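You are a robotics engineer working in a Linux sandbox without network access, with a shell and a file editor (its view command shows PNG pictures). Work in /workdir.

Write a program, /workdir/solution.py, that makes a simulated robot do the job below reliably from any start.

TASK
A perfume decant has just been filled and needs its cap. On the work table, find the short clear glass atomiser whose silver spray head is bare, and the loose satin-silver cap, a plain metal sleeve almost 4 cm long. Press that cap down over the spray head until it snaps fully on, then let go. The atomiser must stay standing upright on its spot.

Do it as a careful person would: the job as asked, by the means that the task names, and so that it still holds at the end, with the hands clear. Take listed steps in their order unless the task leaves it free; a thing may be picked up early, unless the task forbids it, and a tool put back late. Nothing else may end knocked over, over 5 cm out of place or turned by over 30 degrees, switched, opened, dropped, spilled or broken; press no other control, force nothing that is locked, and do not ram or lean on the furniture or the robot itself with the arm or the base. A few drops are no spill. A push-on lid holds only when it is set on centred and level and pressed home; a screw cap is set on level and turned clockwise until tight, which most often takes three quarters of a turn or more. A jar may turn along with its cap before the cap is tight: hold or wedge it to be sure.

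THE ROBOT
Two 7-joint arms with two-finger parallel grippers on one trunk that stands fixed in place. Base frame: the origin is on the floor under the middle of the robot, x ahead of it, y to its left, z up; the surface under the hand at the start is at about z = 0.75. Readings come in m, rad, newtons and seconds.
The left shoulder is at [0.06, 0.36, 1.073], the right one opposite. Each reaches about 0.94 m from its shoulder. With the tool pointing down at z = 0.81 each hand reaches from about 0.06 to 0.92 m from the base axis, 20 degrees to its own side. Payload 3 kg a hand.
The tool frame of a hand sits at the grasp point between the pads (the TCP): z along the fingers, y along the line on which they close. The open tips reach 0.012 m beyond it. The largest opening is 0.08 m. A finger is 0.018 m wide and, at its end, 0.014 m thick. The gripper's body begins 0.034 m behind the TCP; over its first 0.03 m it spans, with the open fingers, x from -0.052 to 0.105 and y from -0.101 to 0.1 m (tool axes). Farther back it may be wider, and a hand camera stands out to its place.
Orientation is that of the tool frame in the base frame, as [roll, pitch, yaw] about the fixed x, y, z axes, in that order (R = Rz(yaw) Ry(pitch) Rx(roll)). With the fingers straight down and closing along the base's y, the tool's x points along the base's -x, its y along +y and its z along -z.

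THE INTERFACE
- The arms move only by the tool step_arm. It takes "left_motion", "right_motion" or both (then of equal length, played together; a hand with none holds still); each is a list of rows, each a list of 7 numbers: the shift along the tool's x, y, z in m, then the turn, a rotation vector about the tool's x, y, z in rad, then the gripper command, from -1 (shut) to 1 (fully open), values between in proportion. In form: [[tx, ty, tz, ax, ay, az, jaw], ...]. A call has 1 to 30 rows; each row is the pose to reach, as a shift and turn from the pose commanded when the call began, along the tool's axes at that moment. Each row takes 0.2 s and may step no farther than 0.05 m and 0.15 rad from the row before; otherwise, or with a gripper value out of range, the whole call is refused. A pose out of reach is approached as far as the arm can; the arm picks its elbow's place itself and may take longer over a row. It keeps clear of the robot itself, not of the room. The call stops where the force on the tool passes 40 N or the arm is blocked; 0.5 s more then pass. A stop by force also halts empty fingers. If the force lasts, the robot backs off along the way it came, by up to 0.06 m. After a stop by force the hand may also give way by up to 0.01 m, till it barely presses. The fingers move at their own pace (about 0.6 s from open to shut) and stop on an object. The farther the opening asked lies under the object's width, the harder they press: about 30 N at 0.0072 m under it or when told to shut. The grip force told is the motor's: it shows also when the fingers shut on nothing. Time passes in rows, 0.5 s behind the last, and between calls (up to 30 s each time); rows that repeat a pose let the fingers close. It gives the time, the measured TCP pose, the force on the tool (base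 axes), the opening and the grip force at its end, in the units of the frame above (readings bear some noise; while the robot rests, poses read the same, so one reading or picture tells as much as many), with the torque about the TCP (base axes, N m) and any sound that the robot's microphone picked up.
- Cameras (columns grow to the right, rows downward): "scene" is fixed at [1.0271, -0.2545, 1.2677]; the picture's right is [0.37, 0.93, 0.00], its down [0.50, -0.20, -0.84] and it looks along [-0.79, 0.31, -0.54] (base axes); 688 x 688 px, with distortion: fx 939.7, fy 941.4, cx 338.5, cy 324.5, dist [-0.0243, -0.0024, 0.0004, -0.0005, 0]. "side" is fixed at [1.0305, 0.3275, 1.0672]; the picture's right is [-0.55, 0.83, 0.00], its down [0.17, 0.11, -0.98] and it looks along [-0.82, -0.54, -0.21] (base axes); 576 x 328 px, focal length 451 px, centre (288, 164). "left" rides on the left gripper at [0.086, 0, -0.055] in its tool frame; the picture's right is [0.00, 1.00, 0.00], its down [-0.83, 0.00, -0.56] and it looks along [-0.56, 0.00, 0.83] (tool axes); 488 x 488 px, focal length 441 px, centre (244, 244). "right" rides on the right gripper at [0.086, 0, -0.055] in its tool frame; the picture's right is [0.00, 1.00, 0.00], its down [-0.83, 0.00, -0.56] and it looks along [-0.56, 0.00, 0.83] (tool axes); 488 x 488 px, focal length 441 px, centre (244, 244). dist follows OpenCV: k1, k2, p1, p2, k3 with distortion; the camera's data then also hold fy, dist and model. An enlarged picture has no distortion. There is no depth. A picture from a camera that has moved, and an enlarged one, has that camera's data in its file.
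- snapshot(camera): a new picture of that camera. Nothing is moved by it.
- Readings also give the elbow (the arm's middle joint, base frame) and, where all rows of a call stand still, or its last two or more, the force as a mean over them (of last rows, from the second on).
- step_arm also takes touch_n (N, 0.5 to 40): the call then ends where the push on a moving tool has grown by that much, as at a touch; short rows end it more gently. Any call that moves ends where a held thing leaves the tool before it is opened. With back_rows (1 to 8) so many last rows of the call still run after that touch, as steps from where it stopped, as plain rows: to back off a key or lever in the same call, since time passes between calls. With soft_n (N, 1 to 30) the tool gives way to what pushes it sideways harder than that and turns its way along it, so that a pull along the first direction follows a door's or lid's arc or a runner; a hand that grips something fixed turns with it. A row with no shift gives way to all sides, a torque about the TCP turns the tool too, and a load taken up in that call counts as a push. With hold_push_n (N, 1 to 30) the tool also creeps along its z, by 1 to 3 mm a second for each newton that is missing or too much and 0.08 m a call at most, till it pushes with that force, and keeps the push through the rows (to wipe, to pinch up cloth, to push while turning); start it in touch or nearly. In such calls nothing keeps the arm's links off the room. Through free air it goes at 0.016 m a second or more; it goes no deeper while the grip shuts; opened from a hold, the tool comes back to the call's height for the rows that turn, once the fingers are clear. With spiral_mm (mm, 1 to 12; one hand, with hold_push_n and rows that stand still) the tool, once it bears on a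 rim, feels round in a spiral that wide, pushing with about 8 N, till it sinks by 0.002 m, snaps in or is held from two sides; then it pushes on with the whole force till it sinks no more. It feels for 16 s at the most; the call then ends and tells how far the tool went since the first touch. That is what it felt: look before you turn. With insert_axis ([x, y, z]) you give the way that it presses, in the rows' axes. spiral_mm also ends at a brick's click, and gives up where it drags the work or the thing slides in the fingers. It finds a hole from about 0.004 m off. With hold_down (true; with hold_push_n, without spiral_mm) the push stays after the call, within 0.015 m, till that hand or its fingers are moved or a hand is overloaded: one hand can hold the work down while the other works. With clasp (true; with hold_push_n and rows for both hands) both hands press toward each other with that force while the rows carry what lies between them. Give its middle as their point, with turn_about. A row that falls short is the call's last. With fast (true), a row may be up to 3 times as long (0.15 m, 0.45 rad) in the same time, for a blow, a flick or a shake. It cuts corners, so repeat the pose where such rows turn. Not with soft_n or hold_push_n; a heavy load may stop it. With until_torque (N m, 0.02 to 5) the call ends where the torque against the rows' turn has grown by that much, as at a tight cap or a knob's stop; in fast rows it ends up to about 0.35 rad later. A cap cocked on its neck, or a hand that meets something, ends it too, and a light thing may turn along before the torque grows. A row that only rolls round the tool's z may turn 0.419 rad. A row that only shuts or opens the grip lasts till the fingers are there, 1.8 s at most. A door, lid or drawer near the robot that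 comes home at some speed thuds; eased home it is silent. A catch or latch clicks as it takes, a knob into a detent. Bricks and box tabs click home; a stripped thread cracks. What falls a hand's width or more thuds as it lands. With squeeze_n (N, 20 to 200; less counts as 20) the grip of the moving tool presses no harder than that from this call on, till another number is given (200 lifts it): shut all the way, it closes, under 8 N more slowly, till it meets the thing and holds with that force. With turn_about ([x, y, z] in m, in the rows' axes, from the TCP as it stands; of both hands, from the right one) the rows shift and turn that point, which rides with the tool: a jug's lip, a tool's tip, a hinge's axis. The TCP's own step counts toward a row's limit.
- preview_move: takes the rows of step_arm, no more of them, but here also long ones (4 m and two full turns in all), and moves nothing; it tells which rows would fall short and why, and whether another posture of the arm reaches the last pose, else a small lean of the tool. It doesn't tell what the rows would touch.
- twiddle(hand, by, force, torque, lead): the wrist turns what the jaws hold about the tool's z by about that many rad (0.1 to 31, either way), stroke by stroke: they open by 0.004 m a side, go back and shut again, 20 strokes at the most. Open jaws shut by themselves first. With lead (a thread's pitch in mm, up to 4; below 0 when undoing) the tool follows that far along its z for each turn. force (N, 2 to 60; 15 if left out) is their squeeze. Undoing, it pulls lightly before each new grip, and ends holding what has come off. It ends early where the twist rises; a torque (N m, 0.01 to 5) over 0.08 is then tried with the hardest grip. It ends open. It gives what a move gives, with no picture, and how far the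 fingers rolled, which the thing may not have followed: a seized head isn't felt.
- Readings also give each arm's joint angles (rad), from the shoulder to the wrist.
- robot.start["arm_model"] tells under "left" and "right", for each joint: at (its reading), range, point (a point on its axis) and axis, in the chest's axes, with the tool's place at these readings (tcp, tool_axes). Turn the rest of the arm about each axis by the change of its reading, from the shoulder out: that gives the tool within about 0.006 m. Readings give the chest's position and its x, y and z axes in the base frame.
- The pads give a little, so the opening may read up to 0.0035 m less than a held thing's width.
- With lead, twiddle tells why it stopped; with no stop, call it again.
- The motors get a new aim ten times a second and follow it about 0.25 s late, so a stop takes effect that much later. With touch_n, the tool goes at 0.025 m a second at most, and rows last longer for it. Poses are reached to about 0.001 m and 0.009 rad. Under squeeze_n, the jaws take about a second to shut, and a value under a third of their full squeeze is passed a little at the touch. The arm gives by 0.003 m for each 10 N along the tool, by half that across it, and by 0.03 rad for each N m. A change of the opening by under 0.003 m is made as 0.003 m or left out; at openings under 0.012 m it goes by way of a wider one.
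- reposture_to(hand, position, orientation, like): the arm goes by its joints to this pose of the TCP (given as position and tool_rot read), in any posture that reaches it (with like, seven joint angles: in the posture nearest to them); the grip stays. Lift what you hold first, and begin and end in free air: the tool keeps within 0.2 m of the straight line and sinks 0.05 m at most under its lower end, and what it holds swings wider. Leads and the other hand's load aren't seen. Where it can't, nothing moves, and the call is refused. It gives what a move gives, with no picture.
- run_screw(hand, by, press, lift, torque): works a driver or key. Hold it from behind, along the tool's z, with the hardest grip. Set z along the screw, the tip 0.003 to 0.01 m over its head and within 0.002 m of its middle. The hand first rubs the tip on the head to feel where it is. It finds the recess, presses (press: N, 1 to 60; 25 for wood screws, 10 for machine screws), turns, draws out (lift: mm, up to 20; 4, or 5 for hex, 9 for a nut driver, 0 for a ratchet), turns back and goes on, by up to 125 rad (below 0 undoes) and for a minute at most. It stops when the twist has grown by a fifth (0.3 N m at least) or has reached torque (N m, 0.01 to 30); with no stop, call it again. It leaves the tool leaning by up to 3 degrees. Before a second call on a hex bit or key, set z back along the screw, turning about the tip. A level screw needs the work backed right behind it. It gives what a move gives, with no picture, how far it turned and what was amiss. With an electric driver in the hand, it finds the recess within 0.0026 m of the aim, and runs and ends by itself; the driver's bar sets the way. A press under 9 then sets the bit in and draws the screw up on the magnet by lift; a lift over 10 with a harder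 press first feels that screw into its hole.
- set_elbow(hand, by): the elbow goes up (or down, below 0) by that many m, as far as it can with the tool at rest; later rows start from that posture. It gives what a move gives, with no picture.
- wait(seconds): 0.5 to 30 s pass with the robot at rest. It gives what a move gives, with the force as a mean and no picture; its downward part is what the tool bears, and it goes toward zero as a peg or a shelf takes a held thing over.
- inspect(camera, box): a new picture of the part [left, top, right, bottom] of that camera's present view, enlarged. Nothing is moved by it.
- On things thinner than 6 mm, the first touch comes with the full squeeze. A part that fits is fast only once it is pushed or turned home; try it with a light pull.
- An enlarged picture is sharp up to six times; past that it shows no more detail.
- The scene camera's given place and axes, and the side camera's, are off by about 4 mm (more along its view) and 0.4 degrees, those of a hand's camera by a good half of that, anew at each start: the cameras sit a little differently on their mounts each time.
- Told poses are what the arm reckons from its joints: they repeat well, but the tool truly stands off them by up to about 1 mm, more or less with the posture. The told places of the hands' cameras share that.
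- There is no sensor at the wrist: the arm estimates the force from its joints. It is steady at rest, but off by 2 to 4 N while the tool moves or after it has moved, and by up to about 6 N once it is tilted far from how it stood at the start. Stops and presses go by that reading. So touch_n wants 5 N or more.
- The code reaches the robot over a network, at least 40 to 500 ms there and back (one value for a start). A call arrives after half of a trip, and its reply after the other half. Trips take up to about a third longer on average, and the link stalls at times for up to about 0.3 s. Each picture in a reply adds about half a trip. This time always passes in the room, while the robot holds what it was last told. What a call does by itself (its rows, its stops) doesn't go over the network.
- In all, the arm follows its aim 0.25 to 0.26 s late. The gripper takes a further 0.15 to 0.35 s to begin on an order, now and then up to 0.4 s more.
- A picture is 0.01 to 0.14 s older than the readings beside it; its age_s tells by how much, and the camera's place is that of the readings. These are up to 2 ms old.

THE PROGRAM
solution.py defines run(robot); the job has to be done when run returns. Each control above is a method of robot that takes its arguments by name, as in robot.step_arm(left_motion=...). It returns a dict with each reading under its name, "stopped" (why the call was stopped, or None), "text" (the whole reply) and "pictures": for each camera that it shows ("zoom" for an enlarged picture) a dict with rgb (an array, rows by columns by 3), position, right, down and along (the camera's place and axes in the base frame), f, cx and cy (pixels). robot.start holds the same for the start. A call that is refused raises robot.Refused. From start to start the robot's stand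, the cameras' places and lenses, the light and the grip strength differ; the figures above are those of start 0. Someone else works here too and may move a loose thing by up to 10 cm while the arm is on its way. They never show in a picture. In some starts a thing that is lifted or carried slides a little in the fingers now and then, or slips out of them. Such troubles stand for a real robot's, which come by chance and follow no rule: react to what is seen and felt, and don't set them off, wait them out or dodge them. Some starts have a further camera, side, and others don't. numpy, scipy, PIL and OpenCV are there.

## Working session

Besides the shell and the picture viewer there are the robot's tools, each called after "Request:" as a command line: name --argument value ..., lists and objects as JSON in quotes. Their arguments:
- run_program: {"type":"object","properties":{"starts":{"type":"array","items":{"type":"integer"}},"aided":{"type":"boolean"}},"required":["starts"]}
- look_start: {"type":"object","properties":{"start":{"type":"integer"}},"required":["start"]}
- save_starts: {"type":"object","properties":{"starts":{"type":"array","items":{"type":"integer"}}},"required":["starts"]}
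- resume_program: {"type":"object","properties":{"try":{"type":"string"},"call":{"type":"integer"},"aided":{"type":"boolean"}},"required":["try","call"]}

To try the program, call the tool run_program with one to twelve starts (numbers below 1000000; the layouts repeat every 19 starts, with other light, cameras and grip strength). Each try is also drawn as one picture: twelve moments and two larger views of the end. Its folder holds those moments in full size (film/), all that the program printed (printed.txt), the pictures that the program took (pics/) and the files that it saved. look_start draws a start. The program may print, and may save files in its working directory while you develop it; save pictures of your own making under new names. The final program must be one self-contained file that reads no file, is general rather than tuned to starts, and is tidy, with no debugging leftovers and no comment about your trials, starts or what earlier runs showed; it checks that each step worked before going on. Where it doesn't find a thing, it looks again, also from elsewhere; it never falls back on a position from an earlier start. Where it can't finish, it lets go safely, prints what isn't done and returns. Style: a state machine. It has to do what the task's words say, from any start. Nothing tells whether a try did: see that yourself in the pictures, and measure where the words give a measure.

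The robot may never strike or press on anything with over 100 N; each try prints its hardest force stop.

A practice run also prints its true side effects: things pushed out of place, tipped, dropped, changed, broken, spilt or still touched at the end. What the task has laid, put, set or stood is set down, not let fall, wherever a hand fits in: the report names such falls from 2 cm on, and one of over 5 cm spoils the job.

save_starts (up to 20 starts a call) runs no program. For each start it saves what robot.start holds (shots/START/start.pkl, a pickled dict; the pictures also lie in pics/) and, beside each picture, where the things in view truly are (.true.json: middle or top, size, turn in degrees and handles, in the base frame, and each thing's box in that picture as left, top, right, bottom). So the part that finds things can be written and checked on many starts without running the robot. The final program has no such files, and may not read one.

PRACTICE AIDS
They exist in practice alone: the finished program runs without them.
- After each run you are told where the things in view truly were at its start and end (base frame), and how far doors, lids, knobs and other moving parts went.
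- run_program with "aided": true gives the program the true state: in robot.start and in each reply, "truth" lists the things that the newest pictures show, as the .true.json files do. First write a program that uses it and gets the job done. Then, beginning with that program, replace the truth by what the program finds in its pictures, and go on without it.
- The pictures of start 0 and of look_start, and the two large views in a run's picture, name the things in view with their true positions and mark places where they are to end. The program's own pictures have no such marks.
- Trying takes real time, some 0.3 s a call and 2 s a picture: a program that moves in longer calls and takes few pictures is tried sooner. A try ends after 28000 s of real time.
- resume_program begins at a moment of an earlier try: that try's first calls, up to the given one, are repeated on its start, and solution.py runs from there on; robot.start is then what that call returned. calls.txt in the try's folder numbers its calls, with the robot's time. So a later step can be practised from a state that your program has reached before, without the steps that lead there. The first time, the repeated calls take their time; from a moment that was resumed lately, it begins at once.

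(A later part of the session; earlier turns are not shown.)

Request:
run_program --starts '[20,21,22,23]' --aided true

```text
start 20: the program ran to its end; ended at 78 s after 60 calls; force stops 0; side effects: decant work overcap tipped; picture: runs/022_start20/film.png
truly, at the start (base frame, m): spray pump middle [0.62, -0.04, 0.787], turned 90.0 degrees; short silver-capped atomiser button middle [0.62, -0.04, 0.817], slid to -0.0 (shut 0.0, open 0.003); toner cap middle [0.851, -0.214, 0.918], turned 178.0 degrees; long satin overcap middle [0.62, 0.1, 0.768], turned 90.0 degrees; short silver-capped perfume atomiser middle [0.62, -0.04, 0.777], turned 90.0 degrees; lettered box lid middle [0.722, -0.454, 0.778], turned 91.0 degrees; test tube middle [0.852, 0.192, 0.832], turned 90.0 degrees; toner bottle middle [0.851, -0.214, 0.835], turned 178.0 degrees; test tube middle [0.85, 0.167, 0.832], turned 90.0 degrees; test tube middle [0.853, 0.217, 0.832], turned 90.0 degrees; test tube middle [0.848, 0.142, 0.832], turned 90.0 degrees; flat gift box middle [0.722, -0.454, 0.77], turned 91.0 degrees; test tube middle [0.846, 0.117, 0.832], turned 90.0 degrees; square sample cap middle [0.882, 0.215, 0.838], turned 98.0 degrees; wide sample cap middle [0.877, 0.14, 0.82], turned 90.0 degrees; flacon cap middle [0.829, -0.129, 0.764], turned 93.0 degrees
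truly, at the end (base frame, m): spray pump middle [0.62, -0.04, 0.787], turned 90.0 degrees; long satin overcap middle [0.596, 0.091, 0.758], turned 89.0 degrees; short silver-capped atomiser button middle [0.62, -0.04, 0.817], slid to -0.0 (shut 0.0, open 0.003); short silver-capped perfume atomiser middle [0.62, -0.04, 0.777], turned 90.0 degrees; test tube middle [0.846, 0.117, 0.832], turned 90.0 degrees; test tube middle [0.848, 0.142, 0.832], turned 90.0 degrees; test tube middle [0.85, 0.167, 0.832], turned 90.0 degrees; test tube middle [0.852, 0.192, 0.832], turned 90.0 degrees; flacon cap middle [0.833, -0.021, 0.764], turned 84.0 degrees; test tube middle [0.853, 0.217, 0.832], turned 90.0 degrees; test tube rack middle [0.863, 0.154, 0.786], turned 86.0 degrees; dropper cap middle [0.896, 0.049, 0.806], turned 125.0 degrees; yellow-capped sample vial middle [0.881, 0.19, 0.798], turned 86.0 degrees; dropper bottle middle [0.896, 0.049, 0.785], turned 125.0 degrees; dropper cap middle [0.916, 0.084, 0.804], turned 120.0 degrees; dropper bottle middle [0.916, 0.084, 0.783], turned 120.0 degrees
truly, parts that move: short silver-capped atomiser button slides from 0 (shut) to 3 (open) mm: -0 at the start, -0 to -0 on the way, -0 at the end
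h 0.09397865471102701
[0.596, 0.091, 0.758] 90 89.0 dict_keys(['name', 'centre', 'size', 'yaw', 'tilt', 'foot_top_z'])
survey calibrate grip heard: thud

start 21: the program ran to its end; ended at 65 s after 59 calls; force stops 0; side effects: decant work overcap tipped; picture: runs/022_start21/film.png
truly, at the start (base frame, m): spray pump middle [0.52, -0.09, 0.787], turned 90.0 degrees; toner cap middle [0.751, -0.264, 0.918], turned 178.0 degrees; short silver-capped atomiser button middle [0.52, -0.09, 0.817], slid to -0.0 (shut 0.0, open 0.003); toner bottle middle [0.751, -0.264, 0.835], turned 178.0 degrees; short silver-capped perfume atomiser middle [0.52, -0.09, 0.777], turned 90.0 degrees; sample cap middle [0.783, -0.239, 0.815], turned 90.0 degrees; sample cap middle [0.792, -0.261, 0.814], turned 90.0 degrees; flacon cap middle [0.729, -0.179, 0.764], turned 93.0 degrees; test tube middle [0.753, 0.167, 0.832], turned 90.0 degrees; test tube middle [0.752, 0.142, 0.832], turned 90.0 degrees; wide sample cap middle [0.808, -0.26, 0.813], turned 90.0 degrees; white-capped sample tube middle [0.783, -0.239, 0.781], turned 90.0 degrees; test tube middle [0.75, 0.117, 0.832], turned 90.0 degrees; square sample cap middle [0.782, 0.165, 0.838], turned 98.0 degrees; square sample cap middle [0.781, 0.14, 0.842], turned 86.0 degrees; yellow-capped sample tube middle [0.792, -0.261, 0.781], turned 90.0 degrees
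truly, at the end (base frame, m): spray pump middle [0.52, -0.09, 0.787], turned 90.0 degrees; long satin overcap middle [0.398, 0.041, 0.758], turned 89.0 degrees; short silver-capped atomiser button middle [0.52, -0.09, 0.817], slid to -0.0 (shut 0.0, open 0.003); short silver-capped perfume atomiser middle [0.52, -0.09, 0.777], turned 90.0 degrees; large storage basket middle [0.626, 0.482, 0.83], turned 89.0 degrees; test tube middle [0.746, 0.067, 0.832], turned 90.0 degrees; test tube middle [0.748, 0.092, 0.832], turned 90.0 degrees; test tube middle [0.75, 0.117, 0.832], turned 90.0 degrees; test tube middle [0.752, 0.142, 0.832], turned 90.0 degrees; white wiping cloth middle [0.625, 0.42, 0.754], its own corners [[0.688, 0.364, 0.754], [0.67, 0.492, 0.754], [0.561, 0.477, 0.754], [0.579, 0.348, 0.755]], 100% lying open; test tube middle [0.753, 0.167, 0.832], turned 90.0 degrees; test tube rack middle [0.763, 0.104, 0.786], turned 86.0 degrees; wide sample cap middle [0.777, 0.09, 0.82], turned 90.0 degrees; gold-capped sample vial middle [0.777, 0.09, 0.787], turned 90.0 degrees; square sample cap middle [0.781, 0.14, 0.842], turned 86.0 degrees; dropper cap middle [0.797, 0.0, 0.806], turned 125.0 degrees
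truly, parts that move: short silver-capped atomiser button slides from 0 (shut) to 3 (open) mm: -0 at the start, -0 to -0 on the way, -0 at the end
h 0.08396074052449688
[0.398, 0.041, 0.758] 90 89.0 dict_keys(['name', 'centre', 'size', 'yaw', 'tilt', 'foot_top_z'])
survey calibrate grip

start 22: the program ran to its end; ended at 86 s after 56 calls; force stops 0; side effects: decant work overcap tipped; picture: runs/022_start22/film.png
truly, at the start (base frame, m): spray pump middle [0.57, -0.09, 0.787], turned 90.0 degrees; long satin overcap middle [0.57, 0.05, 0.768], turned 90.0 degrees; short silver-capped atomiser button middle [0.57, -0.09, 0.817], slid to -0.0 (shut 0.0, open 0.003); toner cap middle [0.801, -0.264, 0.918], turned 178.0 degrees; test tube middle [0.803, 0.167, 0.832], turned 90.0 degrees; test tube middle [0.802, 0.142, 0.832], turned 90.0 degrees; test tube middle [0.8, 0.117, 0.832], turned 90.0 degrees; lettered box lid middle [0.672, -0.504, 0.778], turned 91.0 degrees; test tube middle [0.798, 0.092, 0.832], turned 90.0 degrees; short silver-capped perfume atomiser middle [0.57, -0.09, 0.777], turned 90.0 degrees; test tube middle [0.796, 0.067, 0.832], turned 90.0 degrees; square sample cap middle [0.831, 0.14, 0.842], turned 86.0 degrees; square sample cap middle [0.832, 0.165, 0.838], turned 98.0 degrees; toner bottle middle [0.801, -0.264, 0.835], turned 178.0 degrees; flat gift box middle [0.672, -0.504, 0.77], turned 91.0 degrees; wide sample cap middle [0.827, 0.09, 0.82], turned 90.0 degrees
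truly, at the end (base frame, m): spray pump middle [0.57, -0.09, 0.787], turned 90.0 degrees; long satin overcap middle [0.579, 0.04, 0.758], turned 90.0 degrees; short silver-capped atomiser button middle [0.57, -0.09, 0.817], slid to -0.0 (shut 0.0, open 0.003); short silver-capped perfume atomiser middle [0.57, -0.09, 0.777], turned 90.0 degrees; test tube middle [0.796, 0.067, 0.832], turned 90.0 degrees; test tube middle [0.798, 0.092, 0.832], turned 90.0 degrees; test tube middle [0.8, 0.117, 0.832], turned 90.0 degrees; test tube middle [0.802, 0.142, 0.832], turned 90.0 degrees; wide sample cap middle [0.827, 0.09, 0.82], turned 90.0 degrees; flacon cap middle [0.783, -0.071, 0.764], turned 84.0 degrees; test tube middle [0.803, 0.167, 0.832], turned 90.0 degrees; test tube rack middle [0.813, 0.104, 0.786], turned 86.0 degrees; gold-capped sample vial middle [0.827, 0.09, 0.787], turned 90.0 degrees; square sample cap middle [0.831, 0.14, 0.842], turned 86.0 degrees; dropper cap middle [0.847, 0.0, 0.806], turned 125.0 degrees; yellow-capped sample vial middle [0.831, 0.14, 0.798], turned 86.0 degrees
truly, parts that move: short silver-capped atomiser button slides from 0 (shut) to 3 (open) mm: -0 at the start, -0 to -0 on the way, -0 at the end
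h 0.0672340071720249
[0.579, 0.04, 0.758] 90 90.0 dict_keys(['name', 'centre', 'size', 'yaw', 'tilt', 'foot_top_z'])
survey calibrate grip

start 23: the program ran to its end; ended at 78 s after 58 calls; force stops 0; side effects: decant work overcap tipped; picture: runs/022_start23/film.png
truly, at the start (base frame, m): spray pump middle [0.62, -0.09, 0.787], turned 90.0 degrees; short silver-capped atomiser button middle [0.62, -0.09, 0.817], slid to -0.0 (shut 0.0, open 0.003); short silver-capped perfume atomiser middle [0.62, -0.09, 0.777], turned 90.0 degrees; toner cap middle [0.851, -0.264, 0.918], turned 178.0 degrees; long satin overcap middle [0.62, 0.05, 0.768], turned 90.0 degrees; toner bottle middle [0.851, -0.264, 0.835], turned 178.0 degrees; test tube middle [0.852, 0.142, 0.832], turned 90.0 degrees; test tube middle [0.85, 0.117, 0.832], turned 90.0 degrees; test tube middle [0.853, 0.167, 0.832], turned 90.0 degrees; test tube middle [0.848, 0.092, 0.832], turned 90.0 degrees; test tube middle [0.846, 0.067, 0.832], turned 90.0 degrees; square sample cap middle [0.882, 0.165, 0.838], turned 98.0 degrees; flacon cap middle [0.829, -0.179, 0.764], turned 93.0 degrees; lettered box lid middle [0.722, -0.504, 0.778], turned 91.0 degrees; sample cap middle [0.883, -0.239, 0.815], turned 90.0 degrees; wide sample cap middle [0.877, 0.09, 0.82], turned 90.0 degrees
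truly, at the end (base frame, m): spray pump middle [0.62, -0.09, 0.787], turned 90.0 degrees; long satin overcap middle [0.596, 0.041, 0.758], turned 88.0 degrees; short silver-capped atomiser button middle [0.62, -0.09, 0.817], slid to -0.0 (shut 0.0, open 0.003); short silver-capped perfume atomiser middle [0.62, -0.09, 0.777], turned 90.0 degrees; test tube middle [0.846, 0.067, 0.832], turned 90.0 degrees; test tube middle [0.848, 0.092, 0.832], turned 90.0 degrees; test tube middle [0.85, 0.117, 0.832], turned 90.0 degrees; test tube middle [0.852, 0.142, 0.832], turned 90.0 degrees; flacon cap middle [0.833, -0.071, 0.764], turned 84.0 degrees; test tube middle [0.853, 0.167, 0.832], turned 90.0 degrees; wide sample cap middle [0.877, 0.09, 0.82], turned 90.0 degrees; test tube rack middle [0.863, 0.104, 0.786], turned 86.0 degrees; gold-capped sample vial middle [0.877, 0.09, 0.787], turned 90.0 degrees; dropper cap middle [0.897, 0.0, 0.806], turned 125.0 degrees; square sample cap middle [0.882, 0.165, 0.838], turned 98.0 degrees; dropper bottle middle [0.897, 0.0, 0.785], turned 125.0 degrees
truly, parts that move: short silver-capped atomiser button slides from 0 (shut) to 3 (open) mm: -0 at the start, -0 to -0 on the way, -0 at the end
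h 0.06338930577520441
[0.596, 0.041, 0.758] 90 88.0 dict_keys(['name', 'centre', 'size', 'yaw', 'tilt', 'foot_top_z'])
survey calibrate grip
```

```bash
cd /workdir; cat dev/main.py
```

```text
"""Press the loose metal cap onto the bare perfume atomiser.

The sides of both parts mirror the table, but their flat tops show as clean discs. A disc of
known size in an enlarged picture from a hand's camera gives its place in space, so the same
measurement finds the parts, calibrates the camera, follows the cap in the fingers and checks
how deep it sits at the end.
"""
from collections import Counter, namedtuple

import cv2
import numpy as np
from scipy import ndimage, optimize, signal
from scipy.spatial.transform import Rotation

# The parts, in metres.
TABLE_Z = 0.75
CAP_LENGTH = 0.036
CAP_WIDTH = 0.017
CAP_DISC = 0.00769          # radius of the cap's flat top
ATOMISER_HEIGHT = 0.072
BUTTON_DISC = 0.0042        # radius of the spray button's flat top
COLLAR_DEPTH = 0.0138       # from the button's top down to the collar's upper edge
BEAD_DEPTH = 0.023          # how far the cap's rim gets below the button's top before the snap
SEAT_DEPTH = 0.0242         # and after it

# The robot, in metres and newtons.
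FULL_OPENING = 0.08
WORK_OPENING = 0.048
FINGERTIP = 0.012           # beyond the TCP
PALM = 0.034                # behind the TCP
REACH = 0.775               # level distance from the shoulder, with the tool pointing down
SAFE_Z = 0.97
TOUCH_FORCE = 5.0
MOST_PUSH = 32.0

GRIP_DEPTH = 0.0035         # of the cap's top behind the TCP: in view, and between the pads' notches
PLAY = 0.004                # gap between each finger and the cap once it is let go
HOVER = 0.02                # gap under the cap's rim at which the button is still in full view
VANTAGES = [(0.42, 0.0, 1.02), (0.46, -0.12, 1.0), (0.46, 0.12, 1.0), (0.30, 0.0, 1.05),
            (0.36, -0.22, 1.05), (0.36, 0.22, 1.05)]
UP = np.array([0.0, 0.0, 1.0])

Disc = namedtuple("Disc", "centre normal share view")


class Unfinished(Exception):
    """The job can't be carried on; the message tells why."""


# ---------------------------------------------------------------- geometry

def unit(vectors):
    return vectors / np.linalg.norm(vectors, axis=-1, keepdims=True)


def level(vector):
    return vector * [1.0, 1.0, 0.0]


def level_gap(a, b):
    return float(np.linalg.norm(level(a - b)))


def turn(rotvec):
    return Rotation.from_rotvec(rotvec).as_matrix()


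def pointing_down(yaw=0.0, pitch=0.0):
    """Tool axes with the fingers down; a pitch below zero swings them forward."""
    return Rotation.from_euler("yz", [pitch, yaw]).as_matrix() @ np.diag([-1.0, 1.0, -1.0])


def plane_axes(normal):
    first = unit(np.cross(np.eye(3)[np.argmin(np.abs(normal))], normal))
    return first, np.cross(normal, first)


def lean(axis):
    return float(np.arccos(np.clip(axis @ UP, -1.0, 1.0)))


# ---------------------------------------------------------------- vision

class View:
    """A picture from a hand's camera, with the camera's pose corrected for its mount."""

    def __init__(self, picture, mount):
        axes = np.column_stack([picture["right"], picture["down"], picture["along"]])
        self.told_origin = np.array(picture["position"], float)
        self.told_axes = Rotation.from_matrix(axes).as_matrix()
        self.origin = self.told_origin + self.told_axes @ mount[:3]
        self.axes = self.told_axes @ turn(mount[3:])
        self.rgb = np.asarray(picture["rgb"], np.float32)
        self.size = np.array(self.rgb.shape[1::-1])
        self.focal = float(picture["f"])
        self.middle = np.array([picture["cx"], picture["cy"]], float) - 0.5

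    def local(self, points):
        return (points - self.origin) @ self.axes

    def pixels(self, points):
        local = self.local(points)
        return self.middle + self.focal * local[..., :2] / np.maximum(local[..., 2:], 1e-3)

    def rays(self, pixels):
        flat = (pixels - self.middle) / self.focal
        return unit(np.concatenate([flat, np.ones_like(flat[..., :1])], -1) @ self.axes.T)

    def shows(self, pixels, margin=0):
        return np.all((pixels >= margin) & (pixels <= self.size - 1 - margin), axis=-1)

    def pixels_per_metre(self, point):
        return self.focal / np.linalg.norm(point - self.origin)

    def sample(self, pixels, blur=0.0):
        rgb = cv2.GaussianBlur(self.rgb, (0, 0), blur) if blur > 0.3 else self.rgb
        return cv2.remap(rgb, pixels.astype(np.float32), None, cv2.INTER_CUBIC,
                         borderMode=cv2.BORDER_REPLICATE)


def flatten(view, middle, normal, half, cell):
    """Lay the picture onto a plane: the grid's points, their colours and which are in view."""
    steps = np.arange(-half, half + cell / 2, cell)
    first, second = plane_axes(normal)
    grid = middle + steps[:, None, None] * first + steps[None, :, None] * second
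    pixels = view.pixels(grid)
    colours = view.sample(pixels, 0.4 * cell * view.pixels_per_metre(middle))
    return grid, colours, view.shows(pixels, 2)


def find_circles(view, middle, normal, half, radii, most):
    """Plain patches with a round edge in a plane, best first, as (score, centre, radius)."""
    cell = min(radii) / 6
    grid, colours, seen = flatten(view, middle, normal, half, cell)
    colours = cv2.GaussianBlur(colours, (0, 0), 0.8)
    slope = np.gradient(colours, axis=0) + 1j * np.gradient(colours, axis=1)
    # Squaring doubles the edge's angle, so that light on dark counts like dark on light.
    energy = (np.abs(slope) ** 2).sum(-1) * seen
    edges = (slope ** 2).sum(-1) / (energy + max(0.05 * np.percentile(energy, 97), 36.0)) * seen
    scores = []
    for cells in np.asarray(radii) / cell:
        steps = np.arange(-int(cells) - 4, int(cells) + 5)
        spokes = steps[:, None] + 1j * steps[None, :]
        ring = np.exp(-0.5 * ((np.abs(spokes) - cells) / 0.6) ** 2)
        core = np.abs(spokes) < cells - 2.5
        roundness = signal.fftconvolve(edges, ring * np.exp(-2j * np.angle(spokes)), "same").real
        clutter = signal.fftconvolve(np.abs(edges), core, "same")
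        scores.append(roundness / ring.sum() - 0.5 * clutter / core.sum())
    score, which = np.max(scores, 0), np.argmax(scores, 0)
    peaks = np.argwhere((score == ndimage.maximum_filter(score, 9)) & (score > 0.15))
    found = [(score[i, j], grid[i, j], radii[which[i, j]]) for i, j in peaks]
    return sorted(found, key=lambda circle: -circle[0])[:most]


def outline(view, centre, normal, radius, count=120):
    angles = np.linspace(0, 2 * np.pi, count, endpoint=False)[:, None]
    first, second = plane_axes(normal)
    return view.pixels(centre + radius * (np.cos(angles) * first + np.sin(angles) * second))


def edge_pixels(view, ring, band, innermost):
    """Edge points within band pixels of a closed outline: the innermost ones, or the nearest."""
    along = unit(np.roll(ring, -1, 0) - np.roll(ring, 1, 0))
    out = along[:, ::-1] * [1, -1]
    out *= np.sign(((ring - ring.mean(0)) * out).sum())
    steps = np.arange(-band - 5, band + 5.1, 0.5)
    lines = ring[:, None] + steps[None, :, None] * out[:, None]
    strips = np.mean([view.sample(lines + k * along[:, None]) for k in range(-2, 3)], 0)
    slopes = np.linalg.norm(ndimage.gaussian_filter1d(strips, 2.0, axis=1, order=1), axis=-1)
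    floor = max(3 * np.percentile(slopes, 20), 0.8)
    found = []
    for line, slope, direction in zip(lines, slopes, out):
        # A short window for the prominence passes sharp edges and leaves out soft reflections.
        peaks, _ = signal.find_peaks(slope, prominence=max(floor, 0.1 * slope.max()), wlen=19)
        peaks = peaks[(np.abs(steps[peaks]) <= band) & view.shows(line[peaks], 4)]
        if len(peaks):
            k = peaks[0] if innermost else peaks[np.argmin(np.abs(steps[peaks]))]
            before, peak, after = slope[k - 1:k + 2]
            between = 0.25 * (before - after) / min(before - 2 * peak + after, -1e-6)
            found.append(line[k] + between * direction)
    return np.reshape(found, (-1, 2))


def misses(view, pixels, centre, normal, radius):
    """How far each pixel lies outside a circle's outline, in pixels."""
    rays = view.rays(pixels)
    facing = rays @ normal
    distance = (centre - view.origin) @ normal / facing
    spokes = view.origin + distance[:, None] * rays - centre
    out = unit(spokes)
    stretch = np.linalg.norm(out - np.outer((out * rays).sum(1) / facing, normal), axis=1)
    return (np.linalg.norm(spokes, axis=1) - radius) * view.focal / (distance * stretch)


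def fit_disc(view, centre, normal, radius, may_lean):
    """Fit a disc of known radius to the edges near a first guess."""
    size = radius * view.pixels_per_metre(centre)

    def pose(x):
        return centre + 1e-3 * x[:3], (turn([*(0.02 * x[3:]), 0.0]) @ normal if may_lean else normal)

    def cost(x, pixels):
        return np.r_[misses(view, pixels, *pose(x), radius), 0.05 * x[3:]]

    x = np.zeros(5)
    for band, innermost, scale in ((0.2 * size, True, 2.0), (0.1 * size, True, 1.0),
                                   (4.0, False, 0.7), (3.0, False, 0.7)):
        ring = outline(view, *pose(x), radius)
        pixels = edge_pixels(view, ring, band, innermost)
        if len(pixels) < 30:
            return None
        x = optimize.least_squares(cost, x, loss="cauchy", f_scale=scale, args=(pixels,)).x
    close = np.abs(misses(view, pixels, *pose(x), radius)) < np.clip(size / 50, 0.7, 1.5)
    return Disc(*pose(x), close.sum() / max(view.shows(ring, 6).sum(), 0.6 * len(ring)), view)


def find_disc(view, guess, radius, slack, normals=(UP,), may_lean=False):
    """The disc of this radius within slack of the guess, or None."""
    radii = radius * np.geomspace(0.87, 1.2, 9)
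    circles = [(*circle, normal) for normal in normals
               for circle in find_circles(view, guess, normal, slack + 1.4 * radius, radii, 3)]
    starts = []
    for _, spot, seen_radius, normal in sorted(circles, key=lambda circle: -circle[0])[:5]:
        starts += [(view.origin + (spot - view.origin) * radius / seen_radius, normal), (spot, normal)]
    starts.insert(2, (guess, normals[0]))
    best = None
    for centre, normal in starts:
        disc = fit_disc(view, centre, normal, radius, may_lean)
        if disc and np.linalg.norm(disc.centre - guess) < 2 * slack:
            if disc.share > (best.share if best else 0.7):
                best = disc
        if best and best.share > 0.88:
            break
    return best


def fit_mount(discs):
    """The camera's shift and turn on its mount from sightings of one disc that stood still.

    Gives the mount, the disc's place and the largest disagreement between the sightings.
    """
    def places(mount):
        return np.array([d.view.told_origin + d.view.told_axes
                         @ (mount[:3] + turn(mount[3:]) @ d.view.local(d.centre)) for d in discs])

    def cost(mount):
        weights = np.array([[1 / np.linalg.norm(d.view.local(d.centre)) ** 2] for d in discs])
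        middle = (weights ** 2 * places(mount)).sum(0) / (weights ** 2).sum()
        return np.r_[((places(mount) - middle) * weights * 150).ravel(),
                     mount[:3] / 0.0025, mount[3:] / 0.004]

    mount = optimize.least_squares(cost, np.zeros(6), x_scale=1e-3).x
    seen = places(mount)
    return mount, seen[-1], np.linalg.norm(seen - seen.mean(0), axis=1).max()


# ---------------------------------------------------------------- one arm

class Hand:
    """One arm with its gripper and camera, commanded in the base frame."""

    def __init__(self, robot, side):
        self.robot, self.side = robot, side
        self.reading = robot.start
        self.aim, self.aim_axes = self.position, self.axes
        self.opening = self.width
        self.mount, self.calibrated = np.zeros(6), False
        self.shoulder = (np.array(robot.start["arm_model"][side]["point"][0])
                         + robot.start["chest position"])
        self.lens = dict(robot.start["pictures"][side])
        self.lens["position"] = (self.lens["position"] - self.position) @ self.axes
        for axis in ("right", "down", "along"):
            self.lens[axis] = self.lens[axis] @ self.axes

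    @property
    def position(self):
        return np.array(self.reading[f"{self.side}_position"])

    @property
    def axes(self):
        return Rotation.from_euler("xyz", self.reading[f"{self.side}_tool_rot"]).as_matrix()

    @property
    def width(self):
        return self.reading[f"{self.side}_gripper_width"]

    @property
    def push(self):
        """The upward force on the tool."""
        return self.reading.get(f"{self.side}_mean force", self.reading[f"{self.side}_ft_force"])[2]

    @property
    def heard_snap(self):
        return any(line.startswith("heard") and ("snap" in line or "click" in line)
                   for line in self.reading["text"].splitlines())

    def reaches(self, point):
        return level_gap(point, self.shoulder) < REACH

    def move(self, position=None, axes=None, opening=None, pace=0.03, rest=1, **options):
        """Go straight to a pose at pace metres a row; tells whether the way was free."""
        position = self.aim if position is None else np.asarray(position, float)
        axes = self.aim_axes if axes is None else axes
        if opening is not None:
            self.opening = opening
        jaw = float(np.clip(2 * self.opening / FULL_OPENING - 1, -1, 1))
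        while True:
            shift = (position - self.aim) @ self.aim_axes
            swing = Rotation.from_matrix(self.aim_axes.T @ axes).as_rotvec()
            count = int(np.ceil(max(np.linalg.norm(shift) / pace, np.linalg.norm(swing) / 0.12, 1)))
            shares = np.arange(1, min(count, 30 - rest) + 1) / count
            rows = [[*map(float, share * shift), *map(float, share * swing), jaw] for share in shares]
            rows += rows[-1:] * rest
            self.reading = self.robot.step_arm(**{f"{self.side}_motion": rows}, **options)
            if self.reading["stopped"]:
                self.give_way(shift)
                return False
            self.aim = self.aim + self.aim_axes @ (shares[-1] * shift)
            self.aim_axes = self.aim_axes @ turn(shares[-1] * swing)
            if shares[-1] == 1:
                return True

    def give_way(self, shift):
        """Follow where a stop has left the commanded pose."""
        if "row's line" in self.reading["text"] and np.linalg.norm(shift) > 1e-5:
            way = unit(self.aim_axes @ shift)
            self.aim = self.aim + way * (way @ (self.position - self.aim))
        else:
            self.aim = self.position
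        self.aim_axes = self.axes

    def nudge(self, shift, **options):
        return self.move(self.aim + shift, **options)

    def travel(self, position, axes, height):
        """Rise to at least this height, cross over and come down; tells whether the way was free."""
        top = max(height, position[2])
        if self.aim[2] < top - 0.002 and not self.nudge((top - self.aim[2]) * UP, rest=0):
            return False
        return self.move(level(position) + top * UP, axes) and (top == position[2] or self.move(position))
< truncated lines 342-367 >
...core, spot, _ in find_circles(view, middle, UP, 0.3, radius * np.array([0.94, 1.05, 1.16]), 4):
            disc = self.measure(spot, radius, slack=0.015) if score > 0.4 else None
            if disc and abs(disc.centre[2] - height) < 0.018:
                return disc.centre
        return None


# ---------------------------------------------------------------- the job

class Capping:
    """The state machine: each state does one step, checks it and returns the next state."""

    def __init__(self, robot):
        self.hands = [Hand(robot, "right"), Hand(robot, "left")]
        self.hand = self.hands[0]
        self.button = None          # middle of the spray button's top
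        self.cap = None             # middle of the cap's top, while it stands on the table
        self.grasp = None           # the cap's top and axis in the tool's frame, while it is held
        self.rest_push = 0.0        # the force reading before the cap bears on anything
        self.snapped = False
        self.visits = Counter()

    def run(self):
        state = self.survey
        while state is not None:
            self.visits[state.__name__] += 1
            if self.visits[state.__name__] > 8:
                raise Unfinished(f"the step '{state.__name__}' keeps failing")
            state = state()

    # ------------------------------------------------------------ helpers

    def park(self, hand):
        spot = np.array([hand.shoulder[0] + 0.34, hand.shoulder[1], 1.05])
        if np.linalg.norm(hand.aim - spot) > 0.01:
            hand.travel(spot, pointing_down(), SAFE_Z)

    def take_over(self, hand):
        self.park(next(other for other in self.hands if other is not hand))
        self.hand = hand

    def vantages(self):
        """Move the working hand from one outlook to the next."""
        for vantage in np.array(VANTAGES):
            if self.hand.reaches(vantage) and self.hand.travel(vantage, pointing_down(), SAFE_Z):
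                yield vantage

    def view_from(self, point, offset, axes, height):
        """Bring the hand to where the point lies at this offset in the tool's frame."""
        return self.hand.travel(point - axes @ offset, axes, height)

    def holding(self):
        return abs(self.hand.width - CAP_WIDTH) < 0.004 and self.hand.opening == 0

    def sight_cap(self):
        """Measure the cap between the fingers: the middle of its rim and its axis, or None."""
        hand = self.hand
        top, axis = hand.position + hand.axes @ self.grasp[0], hand.axes @ self.grasp[1]
        leans = [turn(angle * hand.axes[:, 1]) @ axis for angle in (0, -0.12, 0.12, -0.24, 0.24)]
        disc = (hand.measure(top, CAP_DISC, 0.005, normals=leans[:1], may_lean=True)
                or hand.measure(top, CAP_DISC, 0.012, normals=leans, may_lean=True))
        if disc is None:
            return None
        self.grasp = (disc.centre - hand.position) @ hand.axes, disc.normal @ hand.axes
        return disc.centre - CAP_LENGTH * disc.normal, disc.normal

    def held_cap(self):
        return self.sight_cap() if self.holding() else None

    def clear_height(self):
        """The TCP's height at which the held cap passes well over the atomiser."""
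        return self.button[2] + HOVER + 0.008 + CAP_LENGTH + self.grasp[0][2]

    def grip_plan(self):
        """Tool axes, and where the cap's top is to lie in them, that keep clear of the atomiser."""
        def room(yaw):
            x, y, _ = (self.button - self.cap) @ pointing_down(yaw)
            palm = max(-0.052 - x, x - 0.105, abs(y) - 0.101) - 0.012
            fingers = max(abs(x) - 0.009, abs(y) - WORK_OPENING / 2 - 0.025) - 0.018
            return palm, fingers

        yaws = sorted(np.arange(-1.5, 1.51, 0.15), key=abs)
        yaw = max(yaws, key=lambda yaw: (min(room(yaw)[1], 0.0), room(yaw)[0] > 0))
        if room(yaw)[1] < 0:
            raise Unfinished("the cap stands too close to the atomiser to be taken")
        depth = GRIP_DEPTH if room(yaw)[0] > 0 else self.cap[2] + PALM - self.button[2] - 0.003
        return pointing_down(yaw), np.array([0.001, 0.0, -depth])

    def steer(self, target, tolerance, tries):
        """Shift the held cap's rim over the target; gives the rim as last seen, or None."""
        for attempt in range(tries + 1):
            held = self.held_cap()
            if held is None:
                return None
            error = level(target - held[0])
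            if np.linalg.norm(error) < tolerance or attempt == tries:
                return held[0]
            self.hand.nudge(error if attempt == 0 else 0.7 * error, pace=0.002)

    def press_home(self, rest_push):
        """Push down in short steps until the snap, the force limit or a slip, then ease off."""
        hand = self.hand
        start, aim = hand.position, hand.aim
        for _ in range(18):
            drift = level(hand.position - start)
            free = hand.nudge(-0.0015 * UP - 0.5 * drift, pace=0.0005, rest=2)
            if self.snapped:
                break
            self.snapped = hand.heard_snap
            if not free or hand.push - rest_push > MOST_PUSH or start[2] - hand.position[2] > 0.004:
                break
        hand.move(level(aim) + hand.position[2] * UP, pace=0.002)

    def peel(self, across, axis):
        """Stand the cap up, bear down lightly and tilt the finger off it, as tape is peeled."""
        hand = self.hand
        leaning = (hand.position[2] - TABLE_Z) * axis @ across
        hand.nudge(-np.clip(leaning, 0.0, PLAY) * across, pace=0.002)
        start, axes = hand.aim, hand.aim_axes
        pad = start + hand.opening / 2 * across
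        hand.nudge(-0.003 * UP, pace=0.001)
        for angle in np.arange(0.05, 0.36, 0.05):
            if hand.position[2] - hand.aim[2] < 0.001:
                break
            tilt = turn(angle * np.cross(across, UP))
            hand.move(pad + tilt @ (start - pad) - 0.003 * UP, tilt @ axes, pace=0.001)
        hand.move(start, axes, pace=0.001)
        hand.nudge(PLAY * across, pace=0.001)

    def let_go(self):
        """Open the fingers, see that the cap doesn't go along with one of them, and lift them."""
        hand = self.hand
        hand.move(opening=CAP_WIDTH + 2 * PLAY)
        for _ in range(5):
            seen = self.sight_cap()
            aside = self.grasp[0][1]
            if seen is None or abs(aside) < 0.6 * PLAY:
                break
            self.peel(np.sign(aside) * hand.aim_axes[:, 1], seen[1])
        self.grasp = None
        hand.move(opening=CAP_WIDTH + 4 * PLAY)
        hand.nudge(0.035 * UP, pace=0.01)

    # ------------------------------------------------------------ states

    def survey(self):
        """Find both parts from above and choose the arm that reaches them best."""
        self.take_over(self.hand)
        self.button = self.cap = None
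        for _ in self.vantages():
            if self.button is None:
                self.button = self.hand.search(BUTTON_DISC, TABLE_Z + ATOMISER_HEIGHT)
            if self.cap is None:
                self.cap = self.hand.search(CAP_DISC, TABLE_Z + CAP_LENGTH)
            if self.button is not None and self.cap is not None:
                break
        else:
            raise Unfinished(f"the {'atomiser' if self.button is None else 'cap'} can't be found")
        self.take_over(min(self.hands, key=lambda hand: max(level_gap(part, hand.shoulder)
                                                            for part in (self.button, self.cap))))
        return self.grip if self.hand.calibrated else self.calibrate

    def calibrate(self):
        """Look at the button from several sides, for its place and for the camera's on its mount."""
        hand = self.hand
        hand.move(opening=WORK_OPENING, rest=0)
        discs = []
        for offset, yaw, pitch in (((-0.07, 0.0, 0.15), 0.0, 0.0), ((-0.025, 0.025, 0.05), 0.6, 0.0),
                                   ((0.01, 0.0, 0.07), 0.0, -0.3), ((-0.025, -0.025, 0.05), -0.6, 0.0),
                                   ((0.0, 0.0, 0.05), 0.0, 0.0)):
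            self.view_from(self.button, offset, pointing_down(yaw, pitch), 0.0 if discs else SAFE_Z)
            disc = hand.measure(self.button, BUTTON_DISC, 0.008 if discs else 0.015)
            if disc is None or abs(disc.centre[2] - TABLE_Z - ATOMISER_HEIGHT) > 0.018:
                return self.survey
            discs.append(disc)
            self.button = disc.centre
        mount, button, spread = fit_mount(discs)
        if spread > 0.0025:
            return self.calibrate
        hand.mount, hand.calibrated, self.button = mount, True, button
        return self.grip

    def grip(self):
        """Come down over the cap, looking on the way, and shut the fingers on it."""
        hand = self.hand
        axes, offset = self.grip_plan()
        hand.move(opening=WORK_OPENING, rest=0)
        height = self.button[2] + 0.04
        for gap, slack in ((0.075, 0.015), (0.03, 0.006), (0.0, 0.005)):
            position = self.cap - axes @ offset + gap * UP
            free = hand.travel(position, axes, height) if gap > 0.05 else hand.move(
                position, pace=0.03 if gap else 0.005, touch_n=2 * TOUCH_FORCE)
            disc = hand.measure(self.cap, CAP_DISC, slack) if free else None
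            if disc is None:
                return self.survey
            self.cap = disc.centre
        off_centre = (self.cap - hand.position) @ hand.axes - offset
        if np.linalg.norm(off_centre) > 0.0007:
            hand.nudge(hand.axes @ off_centre, pace=0.002)
        hand.move(opening=CAP_WIDTH + PLAY, rest=0)
        hand.move(opening=0, rest=0)
        self.grasp = offset, UP @ axes
        if self.held_cap() is None:
            self.let_go()
            return self.survey
        return self.carry

    def carry(self):
        """Lift the cap and bring it over the atomiser."""
        hand = self.hand
        hand.move(level(hand.aim) + max(self.clear_height(), hand.aim[2]) * UP, pace=0.02)
        if self.held_cap() is None:
            return self.regain
        axes = pointing_down()
        hand.move(level(self.button - axes @ self.grasp[0]) + self.clear_height() * UP, axes, pace=0.02)
        return self.align

    def align(self):
        """Hold the cap upright just over the button, measuring both from the same place."""
        hand = self.hand
        for _ in range(5):
            held = self.held_cap()
            if held is None:
                return self.regain
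            rim, axis = held
            if lean(axis) > 0.015:
                upright = turn(unit(np.cross(axis, UP)) * lean(axis))
                hand.move(rim + upright @ (hand.aim - rim), upright @ hand.aim_axes)
                continue
            if rim[2] - self.button[2] < HOVER - 0.002:
                hand.nudge((self.button[2] + HOVER - rim[2]) * UP, pace=0.01)
                continue
            disc = hand.measure(self.button, BUTTON_DISC, 0.007)
            if disc is None:
                return self.seek_atomiser
            self.button = disc.centre
            error = self.button + HOVER * UP - rim
            if np.linalg.norm(error) < 0.0015:
                hand.nudge(level(error), pace=0.002)
                return self.lower
            hand.nudge(error, pace=0.005)
        return self.align

    def seek_atomiser(self):
        """The atomiser has left its place: find it again with the cap in hand."""
        for _ in self.vantages():
            button = self.hand.search(BUTTON_DISC, self.button[2])
            if button is not None:
                self.button = button
                return self.carry
        raise Unfinished("the atomiser can't be found")

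    def lower(self):
        """Slide the cap over the button and the collar until it rests on the snap bead."""
        hand = self.hand
        waiting_z = self.button[2] - COLLAR_DEPTH + 0.002
        free = hand.nudge((waiting_z - self.button[2] - HOVER) * UP, pace=0.002, touch_n=TOUCH_FORCE)
        if not free:
            hand.nudge(0.03 * UP, pace=0.005)
            return self.align
        for shift in 0.0005 * np.array([[0, 0, 0], [1, 0, 0], [-1, 0, 0], [0, 1, 0], [0, -1, 0]]):
            rim = self.steer(self.button + shift, 0.0002, 4)
            if rim is None:
                return self.regain
            self.rest_push = hand.push
            free = hand.nudge((self.button[2] - SEAT_DEPTH - 0.004 - rim[2]) * UP,
                              pace=0.001, touch_n=TOUCH_FORCE)
            self.snapped = hand.heard_snap
            held = self.held_cap()
            if held is None:
                return self.regain
            depth = self.button[2] - held[0][2]
            if depth > SEAT_DEPTH + 0.002:
                return self.carry
            if depth > BEAD_DEPTH - 0.002:
                return self.press
            hand.nudge((waiting_z - held[0][2]) * UP, pace=0.002)
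        hand.nudge(-0.002 * UP, pace=0.001, touch_n=TOUCH_FORCE)
        self.let_go()
        return self.check

    def press(self):
        """Press the held cap past the bead and let go."""
        self.press_home(self.rest_push)
        self.let_go()
        return self.check

    def check(self):
        """Measure the cap on the atomiser: it has to be level and as low as a seated cap."""
        hand = self.hand
        seat = self.button + (CAP_LENGTH - SEAT_DEPTH) * UP
        self.view_from(seat, (0.0, 0.0, 0.05), pointing_down(), 0.0)
        disc = hand.measure(seat, CAP_DISC, 0.014, may_lean=True)
        if disc is None:
            return self.survey
        proud = disc.centre[2] - seat[2]
        self.button = level(disc.centre) + self.button[2] * UP
        if lean(disc.normal) < 0.05 and proud < (0.0009 if self.snapped else 0.0004):
            return self.finish
        self.cap = disc.centre
        return self.press_on_top

    def press_on_top(self):
        """Press the cap home with the shut fingertips, which can't slip along it."""
        hand = self.hand
        self.snapped = False
        hand.move(opening=0.0, rest=0)
        hand.move(self.cap + (FINGERTIP + 0.005) * UP, pointing_down(), pace=0.01)
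        rest_push = hand.push
        if not hand.nudge(-0.01 * UP, pace=0.001, touch_n=TOUCH_FORCE):
            self.press_home(rest_push)
        hand.nudge(0.02 * UP, pace=0.004)
        hand.move(opening=WORK_OPENING, rest=0)
        return self.check

    def regain(self):
        """The cap has left the fingers: look for it again."""
        self.let_go()
        return self.survey

    def finish(self):
        self.hand.nudge(max(SAFE_Z - self.hand.aim[2], 0.0) * UP)
        print("The cap is snapped on and the atomiser stands upright.")
        return None


def run(robot):
    job = Capping(robot)
    try:
        job.run()
    except (Unfinished, robot.Refused) as trouble:
        print(f"The cap is not on the atomiser: {trouble}.")
```

```bash
cd /workdir; cat dev/wrap.py; echo ------; cat dev/t8.py; echo ------; cat dev/dbg.py; echo -----; cat dev/mont.py; ls runs | tail -20; ls runs/022_start20 runs/022_start20/pics
```

```text
# ======== development wrapper
import pickle as _pk, sys as _sys
np.set_printoptions(precision=2, suppress=True, linewidth=200)
_log = open('log.txt', 'w'); _pics = []
def _p(*a): print(*a, file=_log); _log.flush()
def _mm(v): return np.asarray(v) * 1e3
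_short = []
def _wrap_state(name):
    f = getattr(Capping, name)
    def g(self):
        _p('==', name, self.hand.side); _short.append(name)
        return f(self)
    g.__name__ = name
    setattr(Capping, name, g)
import inspect as _insp
_src = open('solution.py').read().split('# ======== development')[0]
import re as _re
for _n in _re.findall(r'    def (\w+)\(self\)', _src.split('-- states')[1]): _wrap_state(_n)
_move = Hand.move
def move(self, *a, **k):
    r = _move(self, *a, **k)
    extra = [l[:110] for l in self.reading['text'].split('\n') if not l.startswith(('right_', 'chest', 'left_', 'left joints', 'right joints', 'time'))]
    _p(f"  {self.reading['time']:.1f} {self.side[0]} p{_mm(self.position)} e{_mm(self.position - self.aim)} F{self.reading[self.side + '_ft_force']} w{self.width} g{self.reading[self.side + '_gripper_force']}", extra or '')
    if any('heard' in l for l in extra): _short.append([l for l in extra if 'heard' in l][0])
    if not r: _short.append('|')
    return r
Hand.move = move
_fd = find_disc
def find_disc(view, guess, radius, slack, **k):
    d = _fd(view, guess, radius, slack, **k)
    _p('    disc', len(_pics) - 1, radius, *(('c', _mm(d.centre), 'n', np.degrees(d.normal[:2]), 'share %.2f' % d.share) if d else ('NONE', _mm(guess))))
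    if not d: _short.append('none')
    return d
_fm = fit_mount
def fit_mount(discs):
    r = _fm(discs); _p('    mount', _mm(r[0]), _mm(r[1]), _mm(r[2])); return r
_hc = Capping.sight_cap
def held_cap(self):
    r = _hc(self)
    if r: _p('    held', _mm(self.grasp[0]), 'rim-button', _mm(r[0] - self.button))
    return r
Capping.sight_cap = held_cap
_pl = Capping.peel
def _peel(self, *a):
    _p('  -- peel'); _short.append('PEEL'); return _pl(self, *a)
Capping.peel = _peel
class _Spy:
    def __init__(s, robot): s._r = robot
    def __getattr__(s, n):
        f = getattr(s._r, n)
        if n not in ('snapshot', 'inspect'): return f
        def g(**k):
            r = f(**k); pic = list(r['pictures'].values())[0]
            _pics.append({a: b for a, b in pic.items()})
            t = [(t['name'][-8:], t['centre'], t['tilt'], t['yaw']) for t in r.get('truth', []) if 'overcap' in t['name'] or 'perfume atomiser' in t['name']]
            if t: _p('    truth', t)
            return r
        return g
_run = run
def run(robot):
    try:
        _run(_Spy(robot))
    finally:
        _pk.dump(_pics, open('pics.pkl', 'wb')); print(' '.join(_short))
------

def _drop(self):
    hand = self.hand
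    rng = np.random.default_rng(int(hand.position[0] * 1e5))
    h = rng.uniform(0.04, 0.1)
    hand.nudge(h * UP, pace=0.02)
    hand.move(hand.aim + [0, -0.01, 0], pointing_down(0, rng.uniform(0.1, 0.35)), rest=0)
    hand.move(opening=0.03, rest=4)
    print('h', h)
    for k, v in enumerate(self.vantages()):
        hand.look()
        if k == 0:
            r = hand.robot._r.snapshot(camera=hand.side)
            t = [t for t in r['truth'] if 'satin overcap' in t['name']][0]; c = np.array(t['centre']); print(t['centre'], t['tilt'], t['yaw'], t.keys())
            hand.look_closely(c, 0.04)
        if k == 2: break
    for yaw in (0, 1.2, -1.2, 2.4):
        self.view_from(c, (0, 0, 0.13), pointing_down(yaw), 0.9)
        hand.look_closely(c, 0.035)
_drop.__name__ = 'carry'
Capping.carry = _drop
------
import sys, json, glob, re, numpy as np
from PIL import Image
sys.path.insert(0, '/workdir/dev'); import main as m
np.set_printoptions(precision=2, suppress=True, linewidth=200)
def load(f):
    d = json.load(open(f[:-4] + '.json')); d['rgb'] = np.array(Image.open(f).convert('RGB')); return d
def cases(run):
    """(zoom file, log line, mount) for every find_disc call."""
    zs = sorted(glob.glob(run + '/pics/*_zoom.png'), key=lambda f: int(f.split('/')[-1].split('_')[0]))
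    mount = np.zeros(6); out = []
    for l in open(run + '/log.txt'):
        if l.startswith('    mount') and (float(l.split()[-1]) < 1.2 or '018_' not in run and '006_' not in run): mount = np.array(re.findall(r'\[(.*?)\]', l)[0].split(), float) / 1e3
        if l.startswith('    disc'): out.append((l.strip(), mount))
    return [(z, *o) for z, o in zip(zs, out)], len(zs), len(out)
-----
import sys
from PIL import Image, ImageDraw
def mont(files, out, cols=4, size=488, label=True):
    rows=(len(files)+cols-1)//cols
    W=Image.new('RGB',(cols*size,rows*size))
    for i,f in enumerate(files):
        im=Image.open(f).convert('RGB'); im.thumbnail((size,size)) if max(im.size)>size else None
        if label: ImageDraw.Draw(im).text((3,3),'/'.join(f.split('/')[-3:]),fill=(255,255,0))
        W.paste(im,(i%cols*size,i//cols*size))
    W.save(out)
if __name__=='__main__':
    mont(sys.argv[4:],sys.argv[1],int(sys.argv[2]),int(sys.argv[3]))
019_start6
019_start9
020_start6
020_start8
021_start20
021_start21
021_start22
021_start23
021_start24
021_start25
021_start26
021_start27
021_start28
021_start29
021_start30
021_start31
022_start20
022_start21
022_start22
022_start23
runs/022_start20:
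calls.txt
film
film.png
log.txt
pics
pics.pkl
printed.txt
solution.py

runs/022_start20/pics:
000_left.json
000_left.png
000_right.json
000_right.png
000_scene.json
000_scene.png
000_side.json
000_side.png
006_right.json
006_right.png
007_zoom.json
007_zoom.png
008_right.json
008_right.png
009_zoom.json
009_zoom.png
016_zoom.json
016_zoom.png
018_zoom.json
018_zoom.png
022_zoom.json
022_zoom.png
024_zoom.json
024_zoom.png
026_zoom.json
026_zoom.png
031_zoom.json
031_zoom.png
034_zoom.json
034_zoom.png
036_zoom.json
036_zoom.png
039_zoom.json
039_zoom.png
047_left.json
047_left.png
048_left.json
048_left.png
049_zoom.json
049_zoom.png
051_left.json
051_left.png
054_left.json
054_left.png
057_zoom.json
057_zoom.png
062_zoom.json
062_zoom.png
067_zoom.json
067_zoom.png
072_zoom.json
072_zoom.png
```

```bash
cd /workdir; sed -n 338,372p dev/main.py; python3 dev/mont.py /tmp/m.png 4 400 runs/022_start20/pics/{048_left,049_zoom,057_zoom,062_zoom,067_zoom,072_zoom}.png $(ls runs/022_start21/pics/*zoom.png | tail -5) $(ls runs/022_start22/pics/*zoom.png | tail -5)
```

```text
        if self.aim[2] < top - 0.002 and not self.nudge((top - self.aim[2]) * UP, rest=0):
            return False
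        return self.move(level(position) + top * UP, axes) and (top == position[2] or self.move(position))

    def camera_at(self, position, axes):
        """The camera as it would stand with the tool at this pose."""
        picture = dict(self.lens, position=position + axes @ self.lens["position"])
        picture.update({axis: axes @ self.lens[axis] for axis in ("right", "down", "along")})
        return View(picture, self.mount)

    def look(self):
        return View(self.robot.snapshot(camera=self.side)["pictures"][self.side], self.mount)

    def look_closely(self, point, half):
        """An enlarged picture of what lies within half metres of the point."""
        camera = self.camera_at(self.position, self.axes)
        reach = int(np.clip(half * camera.focal / camera.local(point)[2], 40, camera.size.min() / 2))
        u, v = (int(c) for c in np.clip(camera.pixels(point), reach, camera.size - reach))
        reply = self.robot.inspect(camera=self.side, box=[u - reach, v - reach, u + reach, v + reach])
        return View(reply["pictures"]["zoom"], self.mount)

    def measure(self, guess, radius, slack=0.006, **options):
        return find_disc(self.look_closely(guess, radius + slack), guess, radius, slack, **options)

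    def search(self, radius, height):
        """The place of a level disc of this radius at about this height anywhere in view, or None."""
        view = self.look()
        middle = level(view.origin + 0.24 * unit(level(view.axes[:, 2]))) + height * UP
        for score, spot, _ in find_circles(view, middle, UP, 0.3, radius * np.array([0.94, 1.05, 1.16]), 4):
            disc = self.measure(spot, radius, slack=0.015) if score > 0.4 else None
            if disc and abs(disc.centre[2] - height) < 0.018:
                return disc.centre
        return None
```

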